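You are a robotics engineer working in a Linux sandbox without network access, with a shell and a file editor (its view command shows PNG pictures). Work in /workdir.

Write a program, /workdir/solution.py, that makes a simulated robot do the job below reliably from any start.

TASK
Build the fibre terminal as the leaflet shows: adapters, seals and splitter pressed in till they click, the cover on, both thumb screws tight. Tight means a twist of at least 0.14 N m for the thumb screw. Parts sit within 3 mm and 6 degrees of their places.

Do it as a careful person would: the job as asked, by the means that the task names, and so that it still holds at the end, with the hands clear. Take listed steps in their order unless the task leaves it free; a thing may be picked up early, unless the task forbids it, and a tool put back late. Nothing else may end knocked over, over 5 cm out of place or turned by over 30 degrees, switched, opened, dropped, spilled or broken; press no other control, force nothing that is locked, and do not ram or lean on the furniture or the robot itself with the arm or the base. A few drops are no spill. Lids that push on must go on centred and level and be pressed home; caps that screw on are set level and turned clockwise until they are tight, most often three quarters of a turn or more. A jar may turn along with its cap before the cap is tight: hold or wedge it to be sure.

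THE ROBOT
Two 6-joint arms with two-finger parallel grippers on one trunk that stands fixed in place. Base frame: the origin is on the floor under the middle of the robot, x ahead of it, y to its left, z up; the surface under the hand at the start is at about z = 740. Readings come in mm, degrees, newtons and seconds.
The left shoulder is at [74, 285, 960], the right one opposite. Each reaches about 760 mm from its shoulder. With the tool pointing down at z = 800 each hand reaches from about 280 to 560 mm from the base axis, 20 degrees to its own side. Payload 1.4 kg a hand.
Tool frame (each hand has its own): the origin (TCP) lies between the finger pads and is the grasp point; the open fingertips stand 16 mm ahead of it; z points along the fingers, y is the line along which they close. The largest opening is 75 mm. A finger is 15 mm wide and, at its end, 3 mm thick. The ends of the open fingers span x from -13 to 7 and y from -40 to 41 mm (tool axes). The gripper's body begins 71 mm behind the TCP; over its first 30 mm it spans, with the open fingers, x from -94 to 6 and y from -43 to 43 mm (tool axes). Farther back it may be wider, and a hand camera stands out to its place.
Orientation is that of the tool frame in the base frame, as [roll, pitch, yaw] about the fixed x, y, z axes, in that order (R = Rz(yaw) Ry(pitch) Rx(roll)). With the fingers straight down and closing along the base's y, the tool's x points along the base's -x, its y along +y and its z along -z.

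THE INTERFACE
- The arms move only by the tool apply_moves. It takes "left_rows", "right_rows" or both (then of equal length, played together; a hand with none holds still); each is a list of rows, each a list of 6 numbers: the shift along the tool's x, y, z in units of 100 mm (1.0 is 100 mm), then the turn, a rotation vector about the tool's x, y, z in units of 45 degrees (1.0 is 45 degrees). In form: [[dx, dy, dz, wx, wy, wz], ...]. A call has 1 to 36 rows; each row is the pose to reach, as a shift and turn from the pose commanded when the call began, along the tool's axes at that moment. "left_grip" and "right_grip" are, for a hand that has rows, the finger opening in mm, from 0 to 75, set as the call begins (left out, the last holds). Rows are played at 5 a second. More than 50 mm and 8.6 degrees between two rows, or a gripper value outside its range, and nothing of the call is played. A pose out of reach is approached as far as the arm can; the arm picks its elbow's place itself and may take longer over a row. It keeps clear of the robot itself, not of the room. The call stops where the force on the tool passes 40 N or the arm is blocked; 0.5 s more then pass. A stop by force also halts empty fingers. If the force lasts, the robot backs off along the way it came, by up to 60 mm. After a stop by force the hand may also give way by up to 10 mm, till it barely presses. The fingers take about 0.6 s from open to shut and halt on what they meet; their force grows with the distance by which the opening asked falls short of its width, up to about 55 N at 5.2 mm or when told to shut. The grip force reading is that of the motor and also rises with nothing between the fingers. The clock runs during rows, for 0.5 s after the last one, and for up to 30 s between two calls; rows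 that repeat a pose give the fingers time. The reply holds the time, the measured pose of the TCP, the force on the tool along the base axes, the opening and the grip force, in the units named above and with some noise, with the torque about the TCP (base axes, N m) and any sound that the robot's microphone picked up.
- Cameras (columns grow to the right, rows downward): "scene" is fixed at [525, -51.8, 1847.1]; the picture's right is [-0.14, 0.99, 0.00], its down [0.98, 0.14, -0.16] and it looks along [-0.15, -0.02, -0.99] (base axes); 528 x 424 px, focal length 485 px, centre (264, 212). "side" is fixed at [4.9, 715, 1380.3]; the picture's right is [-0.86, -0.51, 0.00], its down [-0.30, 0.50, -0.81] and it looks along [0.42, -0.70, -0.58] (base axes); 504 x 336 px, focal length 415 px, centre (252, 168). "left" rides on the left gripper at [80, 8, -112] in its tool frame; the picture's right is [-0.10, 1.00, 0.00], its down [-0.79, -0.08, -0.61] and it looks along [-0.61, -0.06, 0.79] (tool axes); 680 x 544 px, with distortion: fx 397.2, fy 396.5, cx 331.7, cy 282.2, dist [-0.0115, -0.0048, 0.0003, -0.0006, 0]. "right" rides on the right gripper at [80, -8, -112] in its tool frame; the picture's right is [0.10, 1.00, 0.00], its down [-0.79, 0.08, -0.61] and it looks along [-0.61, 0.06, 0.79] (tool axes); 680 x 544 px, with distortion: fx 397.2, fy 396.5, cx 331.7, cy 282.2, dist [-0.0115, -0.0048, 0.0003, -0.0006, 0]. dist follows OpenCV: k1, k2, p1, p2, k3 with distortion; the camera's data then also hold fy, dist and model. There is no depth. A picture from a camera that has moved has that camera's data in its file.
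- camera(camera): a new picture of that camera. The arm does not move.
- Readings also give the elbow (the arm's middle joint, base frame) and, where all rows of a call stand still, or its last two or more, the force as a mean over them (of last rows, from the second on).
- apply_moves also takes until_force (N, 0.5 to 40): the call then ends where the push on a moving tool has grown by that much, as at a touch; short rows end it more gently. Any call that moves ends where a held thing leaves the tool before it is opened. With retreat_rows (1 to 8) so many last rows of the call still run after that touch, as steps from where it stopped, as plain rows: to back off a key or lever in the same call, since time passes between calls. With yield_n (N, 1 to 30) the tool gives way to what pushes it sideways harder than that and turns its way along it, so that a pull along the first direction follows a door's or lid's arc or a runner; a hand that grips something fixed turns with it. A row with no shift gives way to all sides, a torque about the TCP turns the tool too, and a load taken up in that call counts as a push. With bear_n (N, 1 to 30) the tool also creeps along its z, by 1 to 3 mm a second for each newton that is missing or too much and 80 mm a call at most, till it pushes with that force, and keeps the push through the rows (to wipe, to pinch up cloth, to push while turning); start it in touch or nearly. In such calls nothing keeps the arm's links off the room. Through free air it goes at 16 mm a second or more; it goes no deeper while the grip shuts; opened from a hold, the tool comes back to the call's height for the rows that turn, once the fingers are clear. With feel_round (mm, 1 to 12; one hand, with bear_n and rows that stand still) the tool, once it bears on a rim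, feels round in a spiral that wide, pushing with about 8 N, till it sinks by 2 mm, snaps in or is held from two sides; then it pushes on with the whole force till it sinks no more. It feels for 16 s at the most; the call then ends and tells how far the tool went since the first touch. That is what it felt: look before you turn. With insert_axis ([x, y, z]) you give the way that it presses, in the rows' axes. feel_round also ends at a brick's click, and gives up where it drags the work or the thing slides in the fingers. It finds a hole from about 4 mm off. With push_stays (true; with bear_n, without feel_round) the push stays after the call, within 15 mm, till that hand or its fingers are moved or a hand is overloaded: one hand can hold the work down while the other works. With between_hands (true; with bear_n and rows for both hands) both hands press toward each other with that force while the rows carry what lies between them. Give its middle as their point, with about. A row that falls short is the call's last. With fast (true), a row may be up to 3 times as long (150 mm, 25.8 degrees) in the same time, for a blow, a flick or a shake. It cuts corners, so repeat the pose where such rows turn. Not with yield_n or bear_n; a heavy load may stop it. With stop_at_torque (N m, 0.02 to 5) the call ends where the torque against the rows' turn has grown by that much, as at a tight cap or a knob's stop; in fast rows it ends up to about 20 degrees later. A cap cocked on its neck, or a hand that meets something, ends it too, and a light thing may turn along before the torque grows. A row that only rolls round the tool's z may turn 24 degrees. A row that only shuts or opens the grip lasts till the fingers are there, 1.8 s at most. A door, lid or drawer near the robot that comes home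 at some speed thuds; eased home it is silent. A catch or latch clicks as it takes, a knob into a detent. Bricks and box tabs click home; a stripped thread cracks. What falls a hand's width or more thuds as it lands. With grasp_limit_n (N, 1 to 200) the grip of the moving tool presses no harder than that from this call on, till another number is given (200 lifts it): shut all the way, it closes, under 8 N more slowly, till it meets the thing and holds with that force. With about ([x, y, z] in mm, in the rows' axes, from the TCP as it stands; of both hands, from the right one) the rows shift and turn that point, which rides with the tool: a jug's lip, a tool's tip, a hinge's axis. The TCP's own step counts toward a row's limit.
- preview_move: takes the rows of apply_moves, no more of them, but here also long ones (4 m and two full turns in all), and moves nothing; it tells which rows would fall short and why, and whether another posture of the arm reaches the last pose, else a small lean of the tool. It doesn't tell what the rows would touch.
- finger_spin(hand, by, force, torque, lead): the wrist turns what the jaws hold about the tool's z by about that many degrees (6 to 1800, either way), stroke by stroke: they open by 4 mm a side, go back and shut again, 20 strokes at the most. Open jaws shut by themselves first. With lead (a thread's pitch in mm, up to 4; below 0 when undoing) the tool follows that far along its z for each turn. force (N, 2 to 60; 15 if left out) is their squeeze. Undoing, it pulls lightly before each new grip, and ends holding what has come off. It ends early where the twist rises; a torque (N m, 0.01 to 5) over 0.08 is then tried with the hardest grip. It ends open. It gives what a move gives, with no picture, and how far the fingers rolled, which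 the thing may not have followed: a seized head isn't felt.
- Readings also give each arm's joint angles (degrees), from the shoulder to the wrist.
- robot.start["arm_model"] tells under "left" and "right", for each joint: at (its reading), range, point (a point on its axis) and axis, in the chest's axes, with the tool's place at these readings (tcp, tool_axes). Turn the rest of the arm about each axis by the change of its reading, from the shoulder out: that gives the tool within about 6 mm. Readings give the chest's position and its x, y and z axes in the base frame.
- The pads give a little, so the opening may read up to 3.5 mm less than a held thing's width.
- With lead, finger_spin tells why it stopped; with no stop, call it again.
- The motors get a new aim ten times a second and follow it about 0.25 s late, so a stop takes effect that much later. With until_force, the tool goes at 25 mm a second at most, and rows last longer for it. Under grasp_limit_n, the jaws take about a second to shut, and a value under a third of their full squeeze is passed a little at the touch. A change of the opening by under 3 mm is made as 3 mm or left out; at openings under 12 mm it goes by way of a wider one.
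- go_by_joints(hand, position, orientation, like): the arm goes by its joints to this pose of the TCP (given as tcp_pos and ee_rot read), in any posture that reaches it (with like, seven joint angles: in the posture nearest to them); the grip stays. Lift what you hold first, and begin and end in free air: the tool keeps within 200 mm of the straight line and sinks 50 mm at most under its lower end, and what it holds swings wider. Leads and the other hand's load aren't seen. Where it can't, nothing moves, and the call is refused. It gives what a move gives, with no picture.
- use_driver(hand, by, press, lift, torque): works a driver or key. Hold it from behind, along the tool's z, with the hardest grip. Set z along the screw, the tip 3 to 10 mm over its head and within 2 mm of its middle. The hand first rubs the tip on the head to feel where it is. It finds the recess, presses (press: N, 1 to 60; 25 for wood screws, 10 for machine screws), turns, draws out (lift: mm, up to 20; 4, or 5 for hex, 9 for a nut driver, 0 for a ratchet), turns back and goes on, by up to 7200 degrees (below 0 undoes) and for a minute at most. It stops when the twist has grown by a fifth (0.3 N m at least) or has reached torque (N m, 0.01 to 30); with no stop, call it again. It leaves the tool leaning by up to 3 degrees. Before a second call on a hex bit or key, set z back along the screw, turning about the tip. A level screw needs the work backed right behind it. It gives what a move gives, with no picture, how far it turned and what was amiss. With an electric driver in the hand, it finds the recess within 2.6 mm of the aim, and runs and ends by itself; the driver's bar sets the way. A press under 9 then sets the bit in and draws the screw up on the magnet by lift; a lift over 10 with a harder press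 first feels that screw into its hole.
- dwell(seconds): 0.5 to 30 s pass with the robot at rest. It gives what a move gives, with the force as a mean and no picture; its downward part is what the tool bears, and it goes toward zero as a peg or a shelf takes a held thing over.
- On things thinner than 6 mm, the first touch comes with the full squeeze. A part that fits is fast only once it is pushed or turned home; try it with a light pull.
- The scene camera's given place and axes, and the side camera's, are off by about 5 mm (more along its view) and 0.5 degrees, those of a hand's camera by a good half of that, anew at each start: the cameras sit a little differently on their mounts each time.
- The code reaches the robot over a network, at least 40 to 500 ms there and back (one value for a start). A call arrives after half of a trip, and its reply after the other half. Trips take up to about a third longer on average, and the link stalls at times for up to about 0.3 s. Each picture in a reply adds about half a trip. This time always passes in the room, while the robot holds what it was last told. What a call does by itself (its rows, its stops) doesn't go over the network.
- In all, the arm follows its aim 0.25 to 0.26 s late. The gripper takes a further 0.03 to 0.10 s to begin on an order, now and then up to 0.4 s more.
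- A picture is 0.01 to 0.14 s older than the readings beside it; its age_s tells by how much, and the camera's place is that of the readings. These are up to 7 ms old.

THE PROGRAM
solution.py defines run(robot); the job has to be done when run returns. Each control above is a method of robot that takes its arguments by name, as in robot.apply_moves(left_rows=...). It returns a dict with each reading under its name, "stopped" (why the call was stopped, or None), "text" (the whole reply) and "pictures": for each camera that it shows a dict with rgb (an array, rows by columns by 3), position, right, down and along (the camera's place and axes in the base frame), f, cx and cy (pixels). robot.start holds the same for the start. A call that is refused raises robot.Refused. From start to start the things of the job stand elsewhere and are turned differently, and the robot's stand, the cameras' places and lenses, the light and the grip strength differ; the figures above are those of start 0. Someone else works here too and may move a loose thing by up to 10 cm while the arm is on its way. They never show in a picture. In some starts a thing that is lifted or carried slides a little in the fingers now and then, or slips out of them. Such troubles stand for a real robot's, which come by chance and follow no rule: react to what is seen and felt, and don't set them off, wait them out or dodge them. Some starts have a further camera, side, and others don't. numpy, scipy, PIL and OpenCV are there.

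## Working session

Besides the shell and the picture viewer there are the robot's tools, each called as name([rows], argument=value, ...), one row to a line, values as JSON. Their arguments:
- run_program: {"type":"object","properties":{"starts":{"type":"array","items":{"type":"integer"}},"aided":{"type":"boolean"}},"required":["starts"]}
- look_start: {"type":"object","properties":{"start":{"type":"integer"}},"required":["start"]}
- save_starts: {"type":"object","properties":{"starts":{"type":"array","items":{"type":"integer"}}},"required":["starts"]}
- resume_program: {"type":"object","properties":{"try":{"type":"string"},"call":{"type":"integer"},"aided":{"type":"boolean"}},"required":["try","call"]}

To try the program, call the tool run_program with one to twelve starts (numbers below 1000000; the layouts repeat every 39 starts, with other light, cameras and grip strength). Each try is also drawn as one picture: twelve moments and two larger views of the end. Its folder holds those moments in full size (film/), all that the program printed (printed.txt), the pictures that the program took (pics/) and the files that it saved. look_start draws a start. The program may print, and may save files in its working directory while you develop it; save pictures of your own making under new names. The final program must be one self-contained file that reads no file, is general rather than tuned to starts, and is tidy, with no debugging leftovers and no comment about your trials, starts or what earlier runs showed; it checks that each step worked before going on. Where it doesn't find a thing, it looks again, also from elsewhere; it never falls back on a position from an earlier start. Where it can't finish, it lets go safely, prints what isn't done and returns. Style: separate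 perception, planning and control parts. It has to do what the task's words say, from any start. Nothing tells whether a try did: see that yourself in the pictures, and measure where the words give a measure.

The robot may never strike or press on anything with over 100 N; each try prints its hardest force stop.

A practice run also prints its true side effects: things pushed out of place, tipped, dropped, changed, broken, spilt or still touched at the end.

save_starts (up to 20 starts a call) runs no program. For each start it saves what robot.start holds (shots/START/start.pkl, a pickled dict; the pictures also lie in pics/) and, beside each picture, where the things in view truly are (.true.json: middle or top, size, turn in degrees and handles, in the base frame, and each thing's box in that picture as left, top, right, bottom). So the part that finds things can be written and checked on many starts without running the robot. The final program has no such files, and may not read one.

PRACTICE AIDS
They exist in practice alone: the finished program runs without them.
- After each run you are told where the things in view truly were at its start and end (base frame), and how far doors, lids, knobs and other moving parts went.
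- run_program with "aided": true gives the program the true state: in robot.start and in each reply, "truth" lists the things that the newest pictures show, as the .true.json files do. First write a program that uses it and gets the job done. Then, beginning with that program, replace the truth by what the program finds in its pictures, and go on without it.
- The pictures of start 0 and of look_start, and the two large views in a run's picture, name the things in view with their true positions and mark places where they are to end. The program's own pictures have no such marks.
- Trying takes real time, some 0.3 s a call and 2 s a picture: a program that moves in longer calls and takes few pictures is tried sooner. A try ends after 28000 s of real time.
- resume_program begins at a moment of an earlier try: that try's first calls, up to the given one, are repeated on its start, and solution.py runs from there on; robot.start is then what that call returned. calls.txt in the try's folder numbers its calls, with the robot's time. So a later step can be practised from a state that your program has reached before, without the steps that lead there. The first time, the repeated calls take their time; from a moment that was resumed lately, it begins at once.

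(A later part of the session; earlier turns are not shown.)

```bash
cd /workdir; cat src/n_hand.py
```

```text
# =============================================================================
# Control: a hand at work
# =============================================================================

FULL_SQUEEZE = 200.0
SQUEEZES = {CAPSULE: 20.0, SPOOL: 20.0, DECK: 28.0}


class Hand:
    """An arm with its camera, and the thing that it carries."""

    def __init__(self, robot, name, world):
        self.robot, self.name, self.world = robot, name, world
        self.arm, self.load, self.parked = Arm(robot, name, world.calibration), None, False
        self.home = backward(name, pointing_down((300, -450 * SIDES[name], 950)))
        self.mount = find_mount(name, robot.start["pictures"][name], self.arm.width)
        self.viewpoints = Viewpoints(self._view(robot.start))

    def _view(self, reply):
        return HandView(reply["pictures"][self.name], self.world.calibration, self.name, self.arm.joints,
                        self.mount, self.arm.width)

    def look(self, case_doubt=0.0, unchecked=()):
        """Take a picture, and follow the load and the case in it. Returns it, and whether the case showed."""
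        self.arm.come_to_rest()
        view, load, case_seen = self._view(self.robot.camera(camera=self.name)), self.load, False
        keep_view(self, view)  # DEV
        if load:
            load.track(view)
            view.look_past(load)
        if not (load and load.kind is CASE):
            self.world.calibration.loosen(case_doubt * np.array([1, 1, 0.6]))
            case_seen = self.world.see_case(view, unchecked)
        if load:
            view.hide_on_tool(load.points)
        return view, case_seen

    def travel(self, joints, opening=None):
        """Go to a posture by a way that is clear of everything."""
        points, without = [BODY, finger_points(max(self.arm.width, opening or 0))], []
        if self.load:
            points.append(box_points(self.load.points))
            without = [self.world.case] * (self.load.kind is CASE)
        self.parked = False
        self.arm.follow(route(self.world, self.name, self.arm.joints, joints, np.concatenate(points), without), opening)

    def fly(self, pose, opening=None):
        self.travel(self.arm.joints_for(pose), opening)

    def rise(self, height=HOVER):
        """Go straight up, as far as the arm reaches."""
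        poses = np.array([raised(self.arm.pose, step) for step in np.linspace(0, height, 7)])
        joints = self.world.calibration.postures(self.name, poses)
        within = (joint_room(joints) > 2) & (joints[:, 2] > LEAST_ELBOW - 4)
        self.arm.line(poses[max(np.cumprod(within).sum() - 1, 0)], 12, free=False)

    def park(self):
        if not self.parked:
            self.travel(self.home, 75)
            self.arm.jump(self.home)
            self.parked = True

    def _measure(self, thing, reach):
        """Look at a thing from close by. Returns the picture."""
        view, case_seen = self.look()
        if thing.kind is CASE and not case_seen:
            self.world.case_lost = True
            raise Trouble("the case is not where it was")
        if thing.kind is not CASE and not self.world.examine(view, thing, reach):
            self.world.loose.remove(thing)
        return view

    def pick(self, hop):
        """Take a thing and lift it. Tells whether it lay as planned; if not, it is left alone."""
        arm, world, thing, grasp = self.arm, self.world, hop.thing, hop.grasp

        def tool():
            return (world.case if thing.kind is CASE else thing).spot @ hop.take

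        def as_planned():
            return thing in world.things and thing.rest == grasp.start and np.all(np.less(gap(planned, tool()), (12, 12)))

        planned = tool()
        self.fly(raised(planned, HOVER), grasp.opening)
        world.take_in(self._measure(thing, 5 + thing.doubt))
        planner = Planner(world, thing)
        if not as_planned() or planner.effort(self.name, planner.spot[None] @ hop.take, grasp.opening, 0.5)[0] == np.inf:
            return False
        arm.settle(raised(tool(), 20), 15)
        self._measure(thing, 2)
        if not as_planned():
            self.rise(HOVER - 20)
            return False
        arm.settle(tool())
        arm.grip(0, grasp_limit_n=SQUEEZES.get(thing.kind, FULL_SQUEEZE))
        trace("gripped", thing.kind.name, width=arm.width, due=grasp.width, off=pose_error(arm.pose, tool()))  # DEV
        thing.doubt = 6.0
        if not max(grasp.width - 3.5, 1.2) < arm.width < grasp.width + 2:
            raise Trouble(f"the fingers did not close on the {thing.kind.name} as they should")
        self.load = Load(thing.kind, grasp, from_twist(to_twist(inverse(arm.pose) @ tool()) * [1, 0, 1, 0, 1, 0]) @ grasp.held)
        if thing.kind is not CASE:
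            world.loose.remove(thing)
        self.rise()
        self.look()
        return True

    def release(self):
        opening, self.load = self.load.grasp.opening, None
        self.arm.grip(opening)
        self.rise()

    def put(self, spot, rest, give):
        """Set the load down on a spot, over which the tool is to have the pose `give`."""
        arm, world, load = self.arm, self.world, self.load

        def tool():
            if load.crooked:
                return raised(spot @ give, max(-carry(give, load.points)[:, 2].min(), 0))
            return spot @ give @ load.grasp.held @ inverse(load.pose)

        self.fly(raised(tool(), HOVER))
        view, _ = self.look()
        if load.kind is not CASE:
            world.take_in(view)
        if not has_room(world, load.kind, rest, spot):
            raise Trouble(f"the place for the {load.kind.name} is taken")
        arm.line(raised(tool(), 10), 15, free=False)
        arm.line(raised(tool(), -1.5), 5, free=False)
        trace("down", load.kind.name, off=pose_error(arm.pose, tool()))  # DEV
        if pose_error(arm.pose, tool())[2] > 6 or gap(arm.pose, tool())[1] > 3:
            world.unclear |= footprint(carry(arm.pose, load.points))
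            raise Trouble(f"something lies where the {load.kind.name} is to go")
        if load.kind is CASE:
            world.calibration.place_landmark(spot)
        else:
            world.loose.append(Thing(load.kind, rest, spot, 6.0))
        self.release()
        world.take_in(self._measure(world.case if load.kind is CASE else world.loose[-1], 8))

    def sight_case(self, poses, opening=None):
        """Find the case anew from the first of these poses that shows it."""
        before = self.world.case.spot
        for pose in poses:
            self.fly(pose, opening)
            if self.look(3)[1]:
                if np.any(np.greater(gap(before, self.world.case.spot), (15, 8))):
                    raise Trouble("the case has been moved")
                return
        self.world.case_lost = True
        raise Trouble("the case is not where it was")

    def lookouts(self, pose):
        """Poses beside this one that the hand can take with what it holds."""
        poses = np.array([pose @ shift(x, y) for x in (0, -60, 60, 120) for y in (130, -130)])
        points = np.concatenate([BODY, finger_points(75), *([box_points(self.load.points)] if self.load else [])])
        return poses[(strain(self.world.calibration, self.name, poses, 0) < np.inf)
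                     & (Terrain(self.world).clearance(poses, points, 12) > 10)]

    def bear_on(self, pose, point, forces, enough):
        """Push a point of the tool down ever harder, till it is enough; then ease off."""
        for force in forces:
            try:
                self.arm.press([pose], point, force)
            except Trouble:
                break
            trace("press", force=force, off=pose_error(self.arm.pose, pose)[:3], read=self.arm.reply[self.name + "_force"], heard=self.arm.reply.get("heard"))  # DEV
            if enough(force):
                break
        self.arm.press([pose], point, 0)

    def confirm(self, seat, clicked, pushed=False):
        """Check by eye that a part which was let go sits in its seat. One that doesn't counts as loose again."""
        world = self.world
        for pose in (None, *self.lookouts(self.arm.pose)[:2]):
            if pose is not None:
                self.fly(pose)
            view, case_seen = self.look(3, unchecked=(seat,))
            found = world.in_seat(view, seat, 0.5 if case_seen and seat.clicks else 3)
            if found or clicked:
                break
        else:
            world.last_lost = world.seated(seat).middle[:2]
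            raise Trouble(f"the {seat.kind.name} does not show in its seat")
        if seat.clicks and not clicked and not pushed:
            world.proud.append(seat)
        elif not clicked and found[1] > (1.8 if seat.clicks else 0.55 * seat.mouth):
            world.loose.append(found[0])
            raise Trouble(f"the {seat.kind.name} does not go home")
        world.filled.append(seat)
        world.calibration.loosen((1, 1, 0.5))

    def push_home(self, seat, pose):
        """Press on a part that stands in its seat with the shut fingertips, whose pose is given in the case's frame."""
        arm, world, clicks = self.arm, self.world, self.arm.clicks
        self.sight_case([raised(world.case.spot @ pose, HOVER)], opening=0)
        arm.settle(raised(world.case.spot @ pose, seat.mouth + 4))
        arm.line(world.case.spot @ pose, 4, free=False)
        self.bear_on(world.case.spot @ pose, (0, 0, FINGERTIP), np.arange(4, max(seat.push, 20) + 1, 4),
                     lambda _: arm.clicks > clicks)
        self.rise()
        arm.grip(50)
        world.filled.remove(seat)
        world.proud.remove(seat)
        self.confirm(seat, arm.clicks > clicks, pushed=True)


# Where a mouth is tried, in units of its play.
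TAPS = np.array([(0, 0), (0, 1.1), (0, -1.1), (1, 0.55), (-1, -0.55), (1, -0.55), (-1, 0.55), (0, 2.2), (0, -2.2),
                 (2, 0), (-2, 0), (1.2, 1.7), (-1.2, -1.7), (1.2, -1.7), (-1.2, 1.7)])
FLEX = 0.2  # mm by which a tool that bears on something reads lower for each newton


class Insertion:
    """Puts a hand's load into its seat, at a pose in the case's frame: taps till the part sinks in, then presses."""

    def __init__(self, hand, seat, place):
        self.hand, self.arm, self.world, self.load = hand, hand.arm, hand.world, hand.load
        self.seat, self.place, self.clicks = seat, place, hand.arm.clicks
        self.sink = 5.0 if seat.toe else min(seat.mouth, 8.0)

    def _tool(self, offset, lead=1.0):
        if self.load.crooked:
            raise Trouble(f"the {self.seat.kind.name} has turned between the fingers")
        return entry_pose(self.seat, self.world.case.spot @ self.place, self.load.pose, offset, lead)

    @property
    def _mouth(self):
        return self.world.case.spot @ self.place @ shift(-self.seat.toe, 0, self.seat.mouth)

    @property
    def _toe(self):
        return carry(self.load.pose, (-self.seat.toe, 0, 0))

    @property
    def _offset(self):
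        return carry(inverse(self._mouth) @ self.arm.pose, self._toe)

    @property
    def _clicked(self):
        return self.arm.clicks > self.clicks

    def _approach(self, x, y):
        """Find the case from well above the mouth, and come down over this point of it."""
        self.hand.sight_case([self._tool((x, y, height)) for height in (40, 65)])
        self.hand.fly(self._tool((x, y, 40)))
        self.arm.line(self._tool((x, y, 14)), 12)

    def _dip(self, x, y):
        self.arm.aim(self._toe, self._mouth @ shift(x, y), 0.35 * np.add(self.seat.play, (bool(self.seat.toe), 0)))
        self.arm.dip(self._toe, self._offset[2] + self.sink)

    def _tap(self, x, y, case_doubt):
        """Dip the toe at this point of the mouth. Tells whether it seems to have gone in."""
        self.arm.line(self._tool((x, y, 6)), 8)
        if not self.hand.look(case_doubt)[1]:
            self.hand.rise(30)
            self._approach(x, y)
            self.arm.line(self._tool((x, y, 6)), 8)
        self._dip(x, y)
        trace("tap", nudge=(x, y), after=self._offset)  # DEV
        if -0.47 * self.sink < self._offset[2] < -0.25 * self.sink:
            self.arm.dip(self._toe, 2.5)
            trace("deeper", after=self._offset)  # DEV
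            return self._offset[2] < -0.47 * self.sink - 0.6
        return self._offset[2] < -0.47 * self.sink and abs(self._offset[1] - y) < 2.5

    def _centre(self):
        """Bring a part that went in aside onto the middle of its seat."""
        self.arm.line(self._tool((self._offset[0], 0, 3 - self.seat.mouth)), 4, free=False)
        self.hand.look(1.0)
        self.arm.aim(self._toe, self.world.case.spot @ self.place @ shift(0, -0.15 * self.seat.aside), (0.6, 0.3))
        self.arm.dip(self._toe, self._offset[2] + self.seat.mouth)
        trace("centred", after=self._offset)  # DEV

    def _straighten(self):
        """Slide the toe up to its side of the mouth, and set the part level."""
        (x, y, _), slide = self._offset, self.seat.inset / 2 + 3.8
        for poses in ([self._tool((x - share * slide, y, -self.sink)) for share in (0.33, 0.67, 1)],
                      [self._tool((x - slide, y, -self.sink), lead) for lead in (0.8, 0.6, 0.4, 0.2, 0)]):
            self.arm.follow([self.arm.joints_for(pose) for pose in poses], free=False)

    def _entered(self, force=1.0):
        left = self._offset[2] + FLEX * force + self.seat.mouth
        return self._clicked or left < min(0.45 * self.seat.mouth, np.inf if self.seat.clicks else 3.5)

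    def _press(self, x, y):
        """Go down over this point for as long as the part follows, and push. Tells whether the part is in."""
        seat, height = self.seat, self._offset[2]
        while True:
            aim = max(height - 7, -seat.mouth)
            self.arm.line(self._tool((x, y, aim), 0), 4, free=False)
            before, height = height, self._offset[2]
            if aim == -seat.mouth or height > (before + aim) / 2:
                break
        self.hand.bear_on(self._tool((x, y, aim), 0), self.load.pose[:3, 3], np.arange(4, seat.push + 1, 4),
                          lambda force: self._clicked or (force >= 16 and not self._entered(force)))
        trace("pressed", offset=self._offset + seat.mouth * Z, clicked=self._clicked, entered=self._entered())  # DEV
        return self._entered()

    def _go_home(self, x, y):
        """Bring in a part that has sunk at this point of the mouth. Tells whether it went."""
        if self.seat.toe:
            self._straighten()
        if self.seat.aside:
            self._centre()
        return self._press(*self._offset[:2])

    def _level(self):
        """Tells whether the part is level and in: not with one end on the mouth's rim, nor turned in the fingers."""
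        self.hand.look(1.0)
        heights = carry(self.arm.pose @ self.load.pose, self.seat.kind.points * [1, 1, 0])[:, 2]
        trace("level", spread=np.ptp(heights))  # DEV
        return np.ptp(heights) < 0.7 * self.seat.mouth and self._entered()

    def run(self):
        hand, seat, case_doubt = self.hand, self.seat, 0.5
        taps = (seat.inset, seat.aside) + (TAPS[:, ::-1] if seat.aside else TAPS) * seat.play
        self._approach(*taps[0])
        for x, y in taps:
            sunk = self._tap(x, y, case_doubt)
            if sunk and self._go_home(x, y) and (seat.clicks or self._level()):
                hand.release()
                return hand.confirm(seat, self._clicked)
            case_doubt = 2.0 if sunk else 0.5
            hand.rise(10 - min(self._offset[2], 0))
        raise Trouble(f"the {seat.kind.name} does not enter its seat")


class Threading(Insertion):
    """A screw goes straight down through the cover. Where it then misses the post's hole, it slides the cover along."""

    def __init__(self, hand, seat, place):
        super().__init__(hand, seat, place)
        self.sink = 6.0

    def _dip(self, x, y):
        self.arm.settle(self._tool((x, y, 2)), tolerance=0.6)
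        self.arm.line(self._tool((x, y, -self.sink)), 3, free=False)

    def _go_home(self, x, y):
        for point in (x, y) + np.r_[TAPS[:1], 1.6 * turns(6)[:, :2, 0], 3.2 * turns(9)[:, :2, 0]]:
            self.arm.line(self._tool((*point, -3.8)), 2, free=False)
            if self._press(*point):
                return True
            self.arm.line(self._tool((*point, -3.8)), free=False)
        return False


SCREW_PITCH, SCREW_TRAVEL, SCREW_OPENING, SCREW_PUSH = 0.8, 5.0, 35.0, 10.0
FREE_LAG, TWIST_PER_LAG = 0.9, np.radians(JOINT_STIFFNESS[5])  # degrees at most; N m a degree
SNUG, TIGHT, AIMED_AT = 0.12, 0.20, 0.28  # N m


class Screwing:
    """Turns a thumb screw down stroke by stroke. The twist is felt by how far the wrist lags behind its command."""

    def __init__(self, hand, seat, yaws):
        self.hand, self.arm, self.world, self.seat, self.yaws = hand, hand.arm, hand.world, seat, yaws
        self.lags = []

    @property
    def turned(self):
        return self.world.turned[self.seat]

    def _tool(self, yaw):
        sunk = min(SCREW_PITCH * self.turned / 360, SCREW_TRAVEL)
        return screwing_pose(raised(self.world.case.spot @ self.seat.place, -sunk), yaw)

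    def _turn(self, yaws):
        """Turn through these yaws, bearing down so that the case stays put. Returns the twist at their end."""
        arm, before = self.arm, self.arm.command[5]
        arm.press([self._tool(yaw) for yaw in yaws], (0, 0, 0), SCREW_PUSH)
        self.lags.append((arm.command - arm.read)[5] * np.sign(arm.command[5] - before))
        return (self.lags[-1] - min(np.median(self.lags), FREE_LAG)) * TWIST_PER_LAG

    def _stroke(self, firm):
        """Take hold, turn clockwise and let go. A light hold slips before it can harm the thread."""
        arm, (high, low) = self.arm, self.yaws
        yaws = np.arange(high - 3.5, max(low, high - 70), -3.5) if firm else np.arange(high - 7.5, low, -7.5)
        arm.settle(self._tool(high))
        arm.grip(0, grasp_limit_n=FULL_SQUEEZE if firm else 30)
        if not 17 < arm.width < 25:
            raise Trouble("the fingers did not close on the screw's head")
        twists = []
        for part in np.array_split(yaws, len(yaws) if firm else len(yaws) // 6):
            twists.append(self._turn(part))
            if twists[-1] > (AIMED_AT if firm else SNUG):
                break
        trace("stroke", firm=firm, turned=self.turned, twists=np.array(twists), lag=np.median(self.lags), width=arm.width)  # DEV
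        self.world.turned[self.seat] += high - part[-1]
        arm.press([self._tool(part[-1] + 2)], (0, 0, 0), 0)
        arm.grip(SCREW_OPENING)
        return max(twists), part[-1]

    def _find_cover(self):
        """Look at the cover from the screw's head, or from higher up where too little of it shows from there."""
        for height in (0, 30, 60):
            if height:
                self.arm.line(raised(self._tool(self.yaws[0]), height), 12)
            if self.hand.look(1.5)[1]:
                return
        self.world.case_lost = True
        raise Trouble("the cover is not where it was")

    def run(self):
        hand, high, firm = self.hand, self.yaws[0], False
        hand.sight_case([raised(self._tool(yaw), 40) for yaw in np.linspace(*self.yaws, 3)], opening=SCREW_OPENING)
        hand.fly(raised(self._tool(high), 25))
        while self.turned < 12 * 360:
            twist, yaw = self._stroke(firm)
            if firm and twist > TIGHT:
                return hand.rise(30)
            firm = twist > SNUG
            self.arm.follow([self.arm.joints_for(self._tool(back)) for back in np.arange(high, yaw, -7.5)[::-1]])
            self._find_cover()
        raise Trouble("the screw does not get tight")
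```

```bash
cd /workdir; cat src/d_things.py
```

```text
# =============================================================================
# The things of the job, each in its own frame with z up as it is fitted
# =============================================================================

CREAM, DARK, WHITE, BLACK = (225, 215, 190), (70, 65, 50), (228, 226, 224), (42, 42, 42)
GREEN, BLUE, ORANGE, YELLOW, BRASS = (45, 165, 90), (55, 95, 185), (220, 100, 25), (215, 200, 45), (150, 115, 45)
PANE, GREY, TAN = (125, 143, 158), (62, 62, 66), (200, 187, 160)

TABLE, WALL_TOP, CASE_FLOOR = 740.0, 37.0, 4.0
SLOTS, NOTCHES, POSTS = (-54, -18, 18, 54), (-60, 60), (-68, 68)


def notched_wall(shape, centres, half_width, bottom, outer, inner):
    """A long wall of the case between y = outer and y = inner, with openings in its top."""
    low, high = sorted((outer, inner))
    out = np.sign(outer) * Y
    shape.solid((-95, low, 0), (95, high, bottom))
    ends = [-95, *(centre + side * half_width for centre in centres for side in (-1, 1)), 95]
    for a, b in zip(ends[::2], ends[1::2]):
        shape.solid((a, low, 0), (b, high, WALL_TOP))
        shape.crease((a, outer, WALL_TOP), (b, outer, WALL_TOP), Z, out)
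        shape.crease((max(a, -92), inner, WALL_TOP), (min(b, 92), inner, WALL_TOP), Z, -out)
    for centre in centres:
        shape.crease((centre - half_width, outer, bottom), (centre + half_width, outer, bottom), Z, out)
        for side in (-1, 1):
            x = centre + side * half_width
            shape.crease((x, outer, bottom), (x, outer, WALL_TOP), -side * X, out)


def case_shape():
    shape = Shape(CREAM, 3.0, hollow=True)
    notched_wall(shape, SLOTS, 6.8, 27, -70, -60)
    notched_wall(shape, NOTCHES, 7.5, 20.4, 70, 67)
    for side in (-1, 1):
        shape.solid((min(side * 92, side * 95), -70, 0), (max(side * 92, side * 95), 70, WALL_TOP))
        shape.crease((side * 95, -70, WALL_TOP), (side * 95, 70, WALL_TOP), Z, side * X)
        shape.crease((side * 92, -60, WALL_TOP), (side * 92, 67, WALL_TOP), Z, -side * X)
        for end in (-1, 1):
            shape.crease((side * 95, end * 70, 0), (side * 95, end * 70, WALL_TOP), side * X, end * Y)
        shape.circle(side * 68, 0, 23.1, 9)
        shape.rod(side * 68, 0, 0, 23.1, 9)
    shape.solid((-95, -70, 0), (95, 70, CASE_FLOOR))
    shape.solid((-38.4, 21.6, 0), (38.4, 50.4, 10.9))
    shape.rim(rectangle(-38.4, 21.6, 38.4, 50.4), 10.9)
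    shape.rim(rectangle(-35.3, 24.7, 35.3, 47.3), 10.9, -1)
    shape.spacing = 2.0
    shape.circle(-24, -14, 21.9, 3.4)
    shape.rod(-24, -14, 0, 21.9, 3.4)
    shape.circle(34, -14, 11.9, 14.45)
    shape.circle(34, -14, 11.9, 10.4, -1)
    shape.rod(34, -14, 0, 11.9, 14.45)
    shape.spacing = 1.25
    for x in POSTS:
        shape.circle(x, 0, WALL_TOP, 5.9)
        shape.spot(shift(x, 0, WALL_TOP), 2.65, DARK, CREAM)
        shape.rod(x, 0, 0, WALL_TOP, 5.9)
    for centre, side in itertools.product(SLOTS, (-1, 1)):
        mouth, end = centre + side * 7.3, centre + side * 11.35
        groove = [(mouth, -66.77), (end, -66.77), (end, -63.25), (mouth, -63.25)]
        shape.border(shift(z=WALL_TOP), groove[::side], DARK, CREAM)
    return shape


def adapter_shape():
    shape = Shape(GREEN, 1.0, by_hue=True)
    shape.block((-6.5, -13.7, 0), (6.5, 13.7, 9.3))
    shape.block((-10.8, -1.45, 0), (-6.5, 1.45, 9))
    shape.block((6.5, -1.45, 0), (10.8, 1.45, 9))
    return shape


def seal_shape():
    shape = Shape(BLACK, 1.0, creases=False)
    for low, high in ((1.85, 6.65), (-6.65, -1.85)):
        shape.prism([(0, -9.8, low + 1.2, 9.8, high - 1.2), (1.15, -10.9, low, 10.9, high),
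                     (16.45, -10.9, low, 10.9, high)])
    shape.solid((-7, -3, 1), (7, 3, 16.45))
    for side in (-1, 1):
        shape.spot(shift(0, side * 6.65, 8.03) @ turn(0, -90 * side), 5, (70, 70, 70), BLACK)
    return shape


def screw_shape():
    shape = Shape(BRASS, 1.0, by_hue=True, creases=False)
    shape.lathe([(9.85, 18.4), (11.1, 19.65), (10.95, 28.75), (9.7, 30)])
    shape.lathe([(4.5, 13.4), (5.7, 14.6), (5.7, 18.9)])
    shape.lathe([(0.85, 0), (2.15, 1.3), (2.15, 14.5)])
    return shape


def splitter_shape():
    shape = Shape(BLUE, 2.0, by_hue=True)
    shape.block((-35, -11, 0), (35, 11, 15.5))
    shape.border(shift(z=15.5), rectangle(-18.05, -7.05, 18.05, 7.05), WHITE, BLUE)
    return shape


def capsule_shape():
    shape = Shape(ORANGE, 1.2, by_hue=True, creases=False)
    shape.lathe([(9, 0), (10, 1), (10, 17), (9, 18)])
    shape.spot(shift(z=18), 5.5, WHITE, ORANGE)
    return shape


def spool_shape():
    shape = Shape(GREY, 2.0, creases=False)
    shape.lathe([(22.5, 0), (22.5, 2)])
    shape.lathe([(22.5, 16), (22.5, 18)])
    shape.rod(0, 0, 0, 18, 22.5)
    shape.spot(shift(z=18), 18, YELLOW, GREY)
    return shape


def deck_shape():
    shape = Shape(WHITE, 3.0, hollow=True)
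    shape.rim(rectangle(-82, -26, 82, 26), 12)
    shape.rim(rectangle(-79, -23, 79, 23), 12, -1)
    shape.solid((-82, -26, 0), (82, 26, 3.5))
    for side in (-1, 1):
        shape.solid((side * 80.5 - 1.5, -26, 0), (side * 80.5 + 1.5, 26, 12))
        shape.solid((-82, side * 24.5 - 1.5, 0), (82, side * 24.5 + 1.5, 12))
        for end in (-1, 1):
            shape.crease((side * 82, end * 26, 0), (side * 82, end * 26, 12), side * X, end * Y)
    shape.spacing = 1.5
    for x in POSTS:
        shape.spot(shift(x, 0, 3.5), 6.8, (140, 140, 145), WHITE)
    return shape


def cover_shape():
    shape = Shape((240, 230, 205), 4.0, hollow=True)
    shape.rim(rectangle(-95, -70, 95, 70), 12.1)
    shape.border(shift(z=12.1), rectangle(-85, -60, 85, 60), PANE, shape.colour)
    shape.solid((-95, -70, 0), (95, 70, 12.1))
    shape.solid((-19, -4, 12.1), (19, 4, 35))
    shape.solid((-21.6, -7, 12.1), (21.6, 7, 31.5))
    shape.spacing = 2.0
    for x in POSTS:
        shape.spot(shift(x, 0, 12.1), 3, (105, 115, 125), PANE)
    shape.colour, shape.by_hue = TAN, True
    for side in (-1, 1):
        shape.crease((-18, side * 7, 12.1), (18, side * 7, 12.1), side * Y, -Z)
        shape.crease((-18, side * 7, 32), (18, side * 7, 32), side * Y + Z, side * Y)
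    shape.spacing = 0.6
    for side in (-1, 1):
        shape.crease((side * 21.8, -3.5, 12.5), (side * 21.8, 3.5, 12.5), side * X, -Z)
        shape.crease((side * 22, -3.5, 32.1), (side * 22, 3.5, 32.1), side * X + Z, side * X)
    shape.by_hue = False
    for half in turns(2):
        shape.border(half @ shift(22.1, 0, 31.7) @ turn(1, 90), [(0, 3.5), (0, -3.5)], np.multiply(TAN, 0.75), TAN)
    return shape


def holder_shape():
    shape = Shape(GREY, 2.0)
    shape.block((-45, -16, 0), (45, 16, 3))
    for x in (-26, 26):
        shape.lathe([(8, 3), (8, 18.7)], x)
        shape.spot(shift(x, 0, 18.7), 2.9, (20, 20, 20), GREY)
    return shape


def finger_shape(opening):
    """The outline of both fingers in the tool frame, as the hand's camera sees them."""
    shape = Shape((50, 50, 50), 1.5)
    for side in (-1, 1):
        def on_finger(x, out, z):
            return x, side * (opening / 2 + out), z

        outer = [on_finger(6.07, 3.06, 13.8), on_finger(6.53, 7.43, -12.66), on_finger(7.18, 19, -42)]
        inner = [on_finger(-5.64, 0.44, 16.14), on_finger(-18.84, 0.44, 1.46), on_finger(-45.44, 0.44, -42)]
        for a, b in zip(outer, outer[1:]):
            shape.crease(a, b, X, unit([-0.5, side, 0.6]))
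        for a, b in zip(inner, inner[1:]):
            shape.crease(a, b, -side * Y, unit([-1, 0, 1]))
        shape.crease(on_finger(5.07, 0.44, 16.14), inner[0], -side * Y, Z)
        shape.spacing = 0.25
        shape.crease(on_finger(6.07, 0.2, 14.49), on_finger(6.07, 1.2, 14.49), X, Z)
        shape.spacing = 1.5
    return shape


@dataclass(frozen=True)
class Rest:
    """A way for a thing to lie: rolled about its x, with its middle this high, alike after 360 / twins degrees."""
    roll: int
    height: float
    twins: int
    stable: bool = True


class Kind:
    """A kind of thing; its first rest is the upright one.

    A small thing is known by the area of its paint, and by the share of its outline that this fills. A large one is
    known by its pattern: rectangles from the middle outward (half length, half width), each painted (1) or not (-1).
    Of a thing that can be seen through, the opaque pieces are given by their corners.
    """

    def __init__(self, name, count, shape, rests, paint, area=None, fill=None, pattern=None, opaque=None):
        self.name, self.count, self.shape, self.rests = name, count, shape, rests
        self.paint, self.area, self.fill, self.pattern = paint, area, fill, pattern
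        self.points = np.concatenate(shape.hulls)
        self.opaque = opaque or [self.points]

    def lying(self, rest):
        """The thing's pose over the spot where it lies."""
        return shift(z=rest.height) @ turn(0, rest.roll) @ shift(z=-self.rests[0].height)


CASE = Kind("case", 1, case_shape(), [Rest(0, 20, 1)], "cream", pattern=[(97, 72, 1), (120, 95, -1)])
COVER = Kind("cover", 1, cover_shape(), [Rest(0, 11, 2)], "pale", pattern=[(82, 57, -1), (96, 71, 1), (110, 85, -1)],
             opaque=[corners(low, high) * [side, side, 1] for side in (-1, 1) for low, high in (
                 ((85, -70, 7), (95, 70, 12.1)), ((-95, 60, 7), (95, 70, 12.1)), ((79, 47, 0), (91, 59, 7)),
                 ((79, -59, 0), (91, -47, 7)), ((0, -7, 12), (22, 7, 35)))])
DECK = Kind("deck", 1, deck_shape(), [Rest(0, 9, 2)], "white", pattern=[(82, 26, 1), (96, 40, -1)])
HOLDER = Kind("holder", 1, holder_shape(), [Rest(0, 3, 2)], "black", pattern=[(45, 16, 1), (57, 28, -1)])
ADAPTER = Kind("adapter", 4, adapter_shape(), [Rest(0, 4.65, 2)], "green", (200, 1000), 0.75)
SPOOL = Kind("spool", 1, spool_shape(), [Rest(0, 9, 24)], "yellow", (450, 2200), 0.5)
CAPSULE = Kind("capsule", 1, capsule_shape(), [Rest(0, 9, 24), Rest(90, 10, 1), Rest(180, 9, 24)],
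               "orange", (130, 900), 0.65)
SPLITTER = Kind("splitter", 1, splitter_shape(), [Rest(0, 7.75, 2), Rest(90, 11, 1), Rest(180, 7.75, 2)],
                "blue", (500, 3400), 0.6)
SCREW = Kind("screw", 2, screw_shape(),
             [Rest(0, 24.2, 24, stable=False), Rest(90, 10.7, 1), Rest(180, 5.8, 24), Rest(64, 11.7, 1)],
             "brass", (120, 1000), 0.6)
SEAL = Kind("seal", 2, seal_shape(), [Rest(0, 8.2, 2), Rest(90, 6.65, 1)], "black", (150, 1000), 0.85)
LOOSE_KINDS = (COVER, ADAPTER, SPOOL, CAPSULE, SPLITTER, SCREW, DECK, HOLDER, SEAL)


@dataclass(eq=False)
class Thing:
    """A thing on a spot: a level frame under its middle. Doubt is in mm; quality is that of its last fit."""
    kind: Kind
    rest: Rest
    spot: np.ndarray
    doubt: float = 0.0
    quality: float = 1.0

    @property
    def pose(self):
        return self.spot @ self.kind.lying(self.rest)

    @property
    def middle(self):
        return carry(self.spot, (0, 0, self.rest.height))

    @property
    def points(self):
        return carry(self.pose, self.kind.points)

    def become(self, other):
        """Take over a newer sighting, in whichever of its alike turns is nearest to the old one."""
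        old, new = heading(self.spot[:3, 0]), heading(other.spot[:3, 0])
        if other.rest == self.rest:
            new = old + (wrap(new - old, 360 / self.rest.twins) if self.rest.twins <= 2 else 0)
        self.rest, self.spot = other.rest, planar(*other.spot[:3, 3], new)
        self.doubt, self.quality = other.doubt, other.quality

    def at(self, pose):
        """The same thing on the spot that belongs to this pose."""
        spot = pose @ inverse(self.kind.lying(self.rest))
        x, y, z = carry(spot, (0, 0, self.rest.height))
        return replace(self, spot=planar(x, y, z - self.rest.height, heading(spot[:3, 0])))


@dataclass(frozen=True, eq=False)
class Seat:
    """Where a part belongs in the case, and how it goes in.

    mouth: the height over the seat at which the part enters. play: by how much it may miss it in x and y.
    push: the hardest push that it is given, in N.
    lead, toe, inset: it enters leaning by so many degrees, with the point so far along its -x first,
    and that point so far inside the mouth's end.
    aside: it enters so far along y, where it has more room, and is centred once it is in.
    """
    kind: Kind
    place: np.ndarray
    mouth: float
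    push: float
    clicks: bool = False
    play: tuple = (1.1, 1.1)
    lead: float = 0.0
    toe: float = 0.0
    inset: float = 0.0
    aside: float = 0.0


# The leaflet's steps, in their order.
STEPS = (
    [Seat(ADAPTER, shift(x, -65, 27.5), 9.5, 32, True, (1.0, 0.42), 15, 10.8, 2.4) for x in SLOTS],
    [Seat(SEAL, shift(x, 68.5, 20.4), 16.6, 32, True, (1.4, 0.9), 20, 7, 3.7) for x in NOTCHES],
    [Seat(CAPSULE, shift(34, -14, 4), 8, 8)],
    [Seat(SPOOL, shift(-24, -14, 4.3), 17.6, 4)],
    [Seat(SPLITTER, shift(0, 36, 5.8), 5.1, 32, True, (1.0, 0.42), 4, 35, 2.2)],
    [Seat(DECK, shift(0, 0, 23.4), 13.6, 4)],
    [Seat(COVER, shift(0, 0, 30.5), 6.5, 8, play=(0.9, 1.5), aside=2.5)],
    [Seat(SCREW, shift(x, 0, 32), 10, 4) for x in POSTS],
)


def seats_of(kind):
    return next(step for step in STEPS if step[0].kind is kind)


@lru_cache(maxsize=4)
def built_shape(seats, unchecked=()):
    """The case with its parts in these seats, or the cover once it is on; and that shape's place in the case's frame.

    Parts that have play, and unchecked ones, only hide what is behind them.
    """
    lid = next((seat for seat in seats if seat.kind is COVER), None)
    shape, place = (cover_shape(), lid.place) if lid else (case_shape(), np.eye(4))
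    for seat in (*seats[seats.index(lid) + 1 if lid else 0:], *unchecked):
        firm = (seat.clicks or seat.kind is DECK) and seat not in unchecked
        shape.take_up(seat.kind.shape, (seat.place - place)[:3, 3], firm)
    return shape, place
```

```bash
cd /workdir; cat src/j_world.py src/o_job.py
```

```text
# =============================================================================
# Perception: what is known of the table and the things on it
# =============================================================================

WEAK_FIT, GOOD_FIT, SURE_FIT = 0.42, 0.55, 0.72


class World:
    """The loose things, the seats that are filled, and where there is table. The case is the calibration's landmark."""

    def __init__(self, calibration):
        self.calibration = calibration
        self.loose, self.filled, self.proud, self.last_lost = [], [], [], None
        self.turned, self.failures = Counter(), Counter()
        self.table, self.specks, self.trodden, self.unclear = np.zeros((4, *CHART_SIZE), bool)
        self._case, self.case_lost = Thing(CASE, CASE.rests[0], np.eye(4)), True

    @property
    def case(self):
        self._case.spot = self.calibration.landmark
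        return self._case

    def seated(self, seat):
        return Thing(seat.kind, seat.kind.rests[0], self.calibration.landmark @ seat.place)

    @property
    def things(self):
        return [self.case, *map(self.seated, self.filled), *self.loose]

    def of_kind(self, kind):
        return [thing for thing in self.loose if thing.kind is kind]

    def missing(self, kind):
        return kind.count - sum(thing.kind is kind for thing in self.things)

    def unfilled(self, seats):
        return [seat for seat in seats if seat not in self.filled]

    def copy(self):
        """A world to try things out in."""
        other = copy(self)
        other.calibration, other._case = deepcopy(self.calibration), copy(self._case)
        other.loose, other.filled = list(self.loose), list(self.filled)
        return other

    def imagine(self, hop, seats=None):
        """Take a hop as made."""
        if hop.thing.kind is CASE:
            return self.calibration.place_landmark(hop.spot)
        self.loose.remove(hop.thing)
        if hop.goal is None:
            self.loose.append(Thing(hop.thing.kind, hop.grasp.end, hop.spot))
        else:
            self.filled.append(seats[hop.goal])

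    def overlook(self, views):
        """Find the case in any of a fixed camera's pictures."""
        found = [pair[0] for pair in (spot_large(view, Chart(view), CASE, slant=1.0) for view in views) if pair]
        best = max(found, key=lambda thing: thing.quality, default=None)
        self.case_lost = best is None or best.quality < GOOD_FIT
        self.calibration.place_landmark(shift(450, 0, TABLE) if self.case_lost else best.spot, (10, 10, 1.5))

    def chart_table(self, views):
        """Chart the table afresh from a fixed camera's pictures, set right by where the case shows in them."""
        guess = inverse(views[0].pose) @ self.case.pose
        fit = max((search(view, CASE.shape, [guess], spread((15, 15, 2, 0.5, 0.5, 2)), 16) for view in views),
                  key=lambda fit: fit.quality)
        for view in views if fit.quality > GOOD_FIT else ():
            view.pose = shift(*(self.case.spot - view.pose @ fit.pose)[:2, 3]) @ view.pose
        self.table = largest(grown(grown(np.any([Chart(view).paints["table"] for view in views], 0), -4), 4))
        self.specks = grown(grown(self.table, 30), -30) & ~self.table

    def see_case(self, view, unchecked=()):
        """Follow the case, or the cover on it, in a hand's picture, and calibrate by it. Tells whether it was seen."""
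        shape, place = built_shape(tuple(self.filled), unchecked)
        expected, cov = self.calibration.expect(view.hand, view.joints)
        guess, into = inverse(view.mount) @ expected @ place, twist_map(inverse(place))
        doubt = np.sqrt(np.trace(cov[:3, :3]))
        if not self.case_lost and len(visible_edges(view, shape, guess).points) < 70:
            return False
        fit = self._follow_case(view, shape, guess, into @ cov @ into.T, doubt)
        if fit.quality < SURE_FIT:
            other = self._find_case(view, shape, place, guess, doubt)
            fit = other if other and other.count >= 150 and other.quality > fit.quality + 0.05 else fit
        fit = refine(view, shape, fit.pose, fit.pose, spread((6, 6, 6, 2, 2, 2)), (2.5, 1.5, 1.5))
        trace("case", view.tag, quality=fit.quality, n=fit.count, doubt=doubt, off=to_twist(inverse(guess) @ fit.pose))  # DEV
        if fit.quality < GOOD_FIT or fit.count < 60:
            grazing = view.pose[2, 3] < TABLE + 110
            return grazing and fit.quality > WEAK_FIT and np.all(np.less(gap(guess, fit.pose), (6, 2)))
        sight = (view.hand, view.joints, view.mount @ fit.pose @ inverse(place),
                 twist_map(place) @ fit.cov @ twist_map(place).T)
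        if not self.calibration.observe(*sight, gate=7):
            if fit.count < 150:
                return False
            trace("case re-placed")  # DEV
            self.calibration.place_landmark(view.pose @ fit.pose @ inverse(place), (30, 30, 10))
            if not self.calibration.observe(*sight, gate=12):
                return False
        view.pose = self.calibration.tool(view.hand, view.joints) @ view.mount
        self.case_lost = False
        return True

    @staticmethod
    def _follow_case(view, shape, guess, cov, doubt):
        """The best fit near the guess. Till an arm's errors are learnt, the camera's aim and height are in doubt too."""
        yaws = (-8, -4, 0, 4, 8) if doubt > 8 else (-2.5, 0, 2.5) if doubt > 2.5 else (0,)
        guesses, wide = [guess @ turn(2, yaw) for yaw in yaws], 4 * cov + spread((1, 1, 1, 0.3, 0.3, 0.3))
        if cov[3, 3] + cov[4, 4] < 4:
            return search(view, shape, guesses, wide, min(8 + 5 * doubt, 70), flat=True)
        return search(view, shape, [shift(z=z) @ pose for pose in guesses for z in (-12, 0, 12)], wide, 90, tries=5)

    def _find_case(self, view, shape, place, guess, doubt):
        """The best fit anywhere in the picture. A cover, which looks alike both ways, is taken not to have turned round."""
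        kind = COVER if any(seat.kind is COVER for seat in self.filled) else CASE
        found = spot_large(view, Chart(view), kind, slant=np.clip(doubt / 4, 0.6, 4), level=place[2, 3])
        twins = [pose for pose in found[1].pose @ turns(2) if kind is CASE or pose[:3, 0] @ guess[:3, 0] > 0] if found else []
        return search(view, shape, twins, spread((3, 3, 2, 1, 1, 2)), 8, flat=True) if twins else None

    def take_in(self, view):
        """Bring the loose things up to date with a hand's picture."""
        chart = Chart(view)
        self.table |= largest(grown(grown(chart.paints["table"], -4), 4))
        self.unclear &= ~grown(chart.shown, -20)
        taken = np.zeros(CHART_SIZE, bool)
        for seat in self.filled:
            if seat.kind is not COVER:
                taken |= grown(chart.outline(self.seated(seat)), 5)
        for kind in LOOSE_KINDS:
            self.loose = [thing for thing in self.loose if thing.kind is not kind or not self._gone(chart, thing)]
            if sum(seat.kind is kind for seat in self.filled) < kind.count:
                (self._take_large if kind.pattern else self._take_small)(view, chart, kind, taken)
            for thing in self.of_kind(kind):
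                self.trodden |= footprint(thing.points)
                if kind is not COVER:
                    taken |= grown(chart.outline(thing), 3)
        self.trodden |= footprint(self.case.points)

    def _gone(self, chart, thing):
        """Whether bare table shows in its place, or it was only a piece of a larger thing of the same paint."""
        if any(other.kind.pattern and other.kind.paint == thing.kind.paint and other is not thing
               and footprint(other.points)[cells(thing.middle)] for other in self.loose):
            return True
        outline = chart.outline(thing)
        return chart.paints["table"][outline].mean() > 0.5 and chart.paints[thing.kind.paint][outline].mean() < 0.03

    def _adopt(self, old, new):
        trace("saw", new.kind.name, new.rest.roll, at=new.middle, yaw=heading(new.spot[:3, 0]), q=new.quality, d=new.doubt, old=old and new.middle - old.middle)  # DEV
        if old is None:
            self.loose.append(new)
        else:
            old.become(new)

    def _take_large(self, view, chart, kind, taken):
        old = next(iter(self.of_kind(kind)), None)
        if old is not None:
            if chart.shown[chart.outline(old)].mean() < 0.5:
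                return
            new, _ = locate(view, [old], 4 + old.doubt)
            if new.quality > GOOD_FIT:
                if new.doubt < old.doubt or np.linalg.norm(new.middle - old.middle) > 5:
                    self._adopt(old, new)
                return
        found = spot_large(view, chart, kind, taken)
        if found and found[0].quality > GOOD_FIT and chart.shown[chart.outline(found[0])].mean() > 0.6:
            self._adopt(old, found[0])

    def _take_small(self, view, chart, kind, taken):
        for middle in chart.blobs(kind, taken):
            seen = [(np.linalg.norm(middle - GRID[chart.outline(thing)].mean(0)), k, thing)
                    for k, thing in enumerate(self.of_kind(kind))]
            apart, _, old = min(seen, default=(np.inf, 0, None))
            doubt = chart.distance[cells(middle)] / 80
            if doubt > 6.5 or (apart < 8 and doubt > 0.85 * old.doubt):
                continue
            spot = self._spot_behind(chart, middle)
            new, _ = locate(view, any_way(kind, spot), 9)
            outline = chart.outline(new)
            around = grown(outline, 16) & ~outline & chart.shown
            painted = min(chart.paints[kind.paint][outline].mean() / kind.fill, 1)
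            on_leaflet = middle[0] > 580 and chart.paints["table"][around].mean() < 0.3 and spot[2, 3] == TABLE
            if new.quality > GOOD_FIT and new.quality * painted > 0.5 and not on_leaflet:
                self._adopt(old if apart < 18 else None, new)

    def _spot_behind(self, chart, point):
        """Where a small thing lies that shows at this point of the chart: on the highest face along the line of sight."""
        faces, spot = {CASE: CASE_FLOOR, DECK: 3.5, COVER: 12.1, HOLDER: 3.0}, np.r_[point, TABLE]
        for thing in self.things:
            if thing.kind in faces:
                level = thing.spot[2, 3] + faces[thing.kind]
                place = point + (chart.eye[:2] - point) * (level - TABLE) / (chart.eye[2] - chart.HEIGHT)
                if level > spot[2] and footprint(thing.points)[cells(place)]:
                    spot = np.r_[place, level]
        return shift(*spot)

    def examine(self, view, thing, reach):
        """Measure one loose thing from close by. Tells whether it is still there."""
        new, _ = locate(view, [thing] if reach < 4 or thing.kind.pattern else any_way(thing.kind, thing.spot), reach)
        trace("examined", new.kind.name, new.rest.roll, at=new.middle, yaw=heading(new.spot[:3, 0]), q=new.quality, moved=new.middle - thing.middle)  # DEV
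        if new.quality > GOOD_FIT:
            thing.become(new)
        return new.quality > GOOD_FIT

    def in_seat(self, view, seat, doubt):
        """The part as it shows in its seat, and by how much its highest corner is over the seated height; or None."""
        due, camera = self.seated(seat), inverse(view.pose)
        guesses = [camera @ raised(due.pose, height) for height in np.arange(0, seat.mouth + 3, 3)]
        fit = search(view, seat.kind.shape, guesses, spread((doubt, doubt, 3, 2, 2, 1 + doubt / 2)), 3 + 4 * doubt)
        moved = carry(view.pose @ fit.pose, seat.kind.points) - due.points
        trace("in seat", seat.kind.name, q=fit.quality, n=fit.count, off=to_twist(inverse(due.pose) @ view.pose @ fit.pose), top=moved[:, 2].max())  # DEV
        return (due.at(view.pose @ fit.pose), moved[:, 2].max()) if fit.quality > 0.45 else None
# =============================================================================
# The job
# =============================================================================


class GiveUp(Exception):
    """A step has failed too often."""


class Job:
    """Decides what is to be done next, and picks up the pieces when it goes wrong."""

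    def __init__(self, robot):
        self.robot, self.world = robot, World(Calibration())
        self.hands = {name: Hand(robot, name, self.world) for name in SIDES}
        self.tight = []

    def use(self, name):
        """This hand, with the other one out of its way."""
        for hand in self.hands.values():
            if hand.name != name:
                hand.park()
        return self.hands[name]

    def persist(self, step, failures=8, rounds=40):
        """Repeat a step till it tells that nothing of it is left to do."""
        for _ in range(rounds):
            checkpoint(self)  # DEV
            try:
                if self.world.case_lost:
                    self.survey()
                if step():
                    return
            except (Trouble, self.robot.Refused) as trouble:
                trace("TROUBLE", str(trouble))  # DEV
                self.recover()
                failures -= 1
                if not failures:
                    raise GiveUp(trouble) from None
        raise GiveUp("a step did not come to an end")

    def recover(self):
        """Get both hands clear and empty, and their commands known again."""
        for hand in self.hands.values():
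            for _ in range(0 if hand.parked else 3):
                try:
                    self._free(hand)
                    break
                except (Trouble, self.robot.Refused) as trouble:
                    trace("TROUBLE in recovery", str(trouble))  # DEV
                    print(f"The {hand.name} hand is not free yet: {trouble}.")

    def _free(self, hand):
        arm, load = hand.arm, hand.load
        if load and arm.width < max(load.grasp.width - 6, 1.2):
            self.world.case_lost |= load.kind is CASE
            self.world.last_lost, hand.load, load = arm.pose[:2, 3], None, None
        if not load:
            arm.grip(min(arm.width + FINGER_ROOM, 75))
        hand.rise(np.clip(TABLE + 110 - arm.pose[2, 3], 0, 70))
        arm.jump(arm.read)
        self.world.calibration.loosen((3, 3, 2))
        if load:
            middle = carry(arm.pose, load.points.mean(0))
            thing = self.world.case if load.kind is CASE else Thing(load.kind, load.grasp.start, shift(*middle))
            way = Planner(self.world, thing).place_to_leave(hand.name, load.grasp)
            if way is None:
                raise Trouble(f"there is no room to set the {load.kind.name} down")
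            hand.put(*way)

    def get_bearings(self):
        """Find the case and the table from above, then learn each arm's errors from looks at the case."""
        for hand in self.hands.values():
            hand.arm.jump(hand.home)
            hand.parked = True
        views = [View(reply["pictures"]["scene"]) for reply in (self.robot.camera(camera="scene"), self.robot.start)]
        self.world.overlook(views)
        self.world.chart_table(views)
        for name in SIDES:
            self.persist(lambda: self._calibrate(self.use(name)))
        self.world.chart_table(views)

    def _calibrate(self, hand):
        hand.viewpoints.unused[:] = True
        seen = 0
        for pose in hand.viewpoints.of_case(self.world, 7):
            hand.fly(pose, 75)
            seen += hand.look()[1]
        if seen < 4:
            self.world.case_lost = True
            raise Trouble("the case is not where it was")
        return True

    def look_at(self, interest):
        """Look from where most of what is of interest among the viewpoints' points shows. Returns those that did."""
        offers = {name: hand.viewpoints.best(self.world, interest) for name, hand in self.hands.items()}
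        name = max(offers, key=lambda name: offers[name][0] * (1 if self.hands[name].parked else 3))
        hand, (_, index, shown) = self.use(name), offers[name]
        hand.viewpoints.unused[index] = False
        hand.fly(hand.viewpoints.poses[index], 75)
        self.world.take_in(hand.look()[0])
        return shown

    def inspect(self, points):
        """Look over the table under and round these points."""
        unseen = grown(footprint(points), 25)[cells(Viewpoints.POINTS)]
        enough = 0.1 * unseen.sum()
        for _ in range(3):
            if unseen.sum() > enough:
                unseen &= ~self.look_at(unseen.astype(float))

    def survey(self, kinds=()):
        """Look round, first where something was last lost, till the case and all things of these kinds are found."""
        world, points = self.world, Viewpoints.POINTS
        interest = (Terrain(world).height[cells(points)] < TABLE + 70).astype(float)
        if world.last_lost is not None:
            interest *= 1 + 30 * np.exp(-np.sum((points[:, :2] - world.last_lost) ** 2, 1) / 2 / 80 ** 2)
        for hand in self.hands.values():
            hand.viewpoints.unused[:] = True
        for _ in range(30):
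            if not world.case_lost and all(world.missing(kind) <= 0 for kind in kinds):
                return True
            unknown = grown(world.specks & ~grown(Terrain(world).taken, 30), 14)[cells(points)]
            interest[self.look_at(interest * (1 + 30 * unknown))] *= 0.1
        return False

    def carry_out(self, hop, seats=None):
        """Make one hop. Tells whether the thing was moved. Where a large thing is to go can't be seen past it."""
        trace("HOP", hop.thing.kind.name, hop.hand, cost=hop.cost, at=hop.thing.middle, rolls=(hop.grasp.start.roll, hop.grasp.end.roll), tilt=-np.degrees(np.arcsin(hop.grasp.take[2, 0])), askew=hop.grasp.askew, goal=hop.goal, to=hop.spot[:2, 3])  # DEV
        kind, seat = hop.thing.kind, seats[hop.goal] if seats and hop.goal is not None else None
        place = inverse(self.world.case.spot) @ hop.spot
        if kind.pattern and not seat:
            before = hop.thing.spot
            self.inspect(carry(hop.spot, kind.points))
            if (hop.thing not in self.world.things or gap(before, hop.thing.spot)[0] > 12
                    or not has_room(self.world, kind, hop.grasp.end, hop.spot)):
                trace("not as planned")  # DEV
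                return False
        hand = self.use(hop.hand)
        self.world.failures[hop.hand, hop.grasp] += 1
        if not hand.pick(hop):
            trace("not as planned")  # DEV
            return False
        if seat:
            (Threading if kind is SCREW else Insertion)(hand, seat, place).run()
            self.world.failures.clear()
        else:
            hand.put(hop.spot, hop.grasp.end, hop.grasp.give)
            self.world.failures[hop.hand, hop.grasp] -= 1
        return True

    def place_case(self):
        """Move the case to where both hands can work in it, after clearing that place."""
        world, spot, in_way = self.world, None, []

        def step():
            nonlocal spot, in_way
            in_way = [thing for thing in in_way if thing in world.loose]
            if spot is None or not (in_way or has_room(world, CASE, CASE.rests[0], spot)):
                spot, in_way = case_place(world)
            if spot is None:
                return True
            hop = moving_hop(world, spot, in_way)
            if hop is None:
                spot = None
                raise Trouble("there is no way to move the case")
            return self.carry_out(hop) and hop.goal is not None

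        with suppress(GiveUp):
            self.persist(step, failures=4)

    def fill(self, seats):
        """Bring one of a step's parts nearer to its seat. Tells whether all of them are home."""
        world, kind = self.world, seats[0].kind
        if world.proud:
            name, pose = pushing_plan(world, world.proud[0])
            self.use(name).push_home(world.proud[0], pose)
            if world.proud:
                raise Trouble(f"the {kind.name} does not go home")
            return False
        seats = world.unfilled(seats)
        if not seats:
            return True
        if not (world.of_kind(kind) or any(self.survey([kind]) or world.of_kind(kind) for _ in range(3))):
            raise GiveUp(f"the next {kind.name} is not to be found")
        hop = plan_hop(world, world.of_kind(kind), seats, world.case.spot)
        if hop is None:
            self.inspect(world.of_kind(kind)[0].points)
            self.place_case()
            raise Trouble(f"there is no way to bring the {kind.name} to its seat")
        self.carry_out(hop, seats)
        return False

    def tighten(self, seat):
        if seat not in self.tight:
            name, yaws = screwing_plan(self.world, seat)
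            trace("SCREW", name, yaws=yaws)  # DEV
            Screwing(self.use(name), seat, yaws).run()
            self.tight.append(seat)
        return True

    def look_round(self):
        self.persist(lambda: self.survey(LOOSE_KINDS) or True)

    def assemble(self):
        for seats in STEPS:
            self.persist(lambda: self.fill(seats))
        for seat in seats_of(SCREW):
            self.persist(lambda: self.tighten(seat), failures=3)

    def withdraw(self):
        self.recover()
        for hand in self.hands.values():
            try:
                hand.park()
            except (Trouble, self.robot.Refused) as trouble:
                print(f"The {hand.name} hand is not back at its side: {trouble}.")

    def left_to_do(self):
        seats = self.world.proud + self.world.unfilled(itertools.chain(*STEPS))
        tasks = Counter([f"fit {seat.kind.name}" for seat in seats]
                        + ["tighten screw" for seat in seats_of(SCREW) if seat not in self.tight])
        return [f"{task} ({count} left)" for task, count in tasks.items()]


def run(robot):
    return dev_run(robot)  # DEV
    job = Job(robot)
    try:
        job.get_bearings()
        job.look_round()
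        job.place_case()
        job.assemble()
    except GiveUp as reason:
        print(f"Giving up: {reason}.")
    job.withdraw()
    print("Not done: " + ", ".join(job.left_to_do()) if job.left_to_do() else "The terminal is built.")
```

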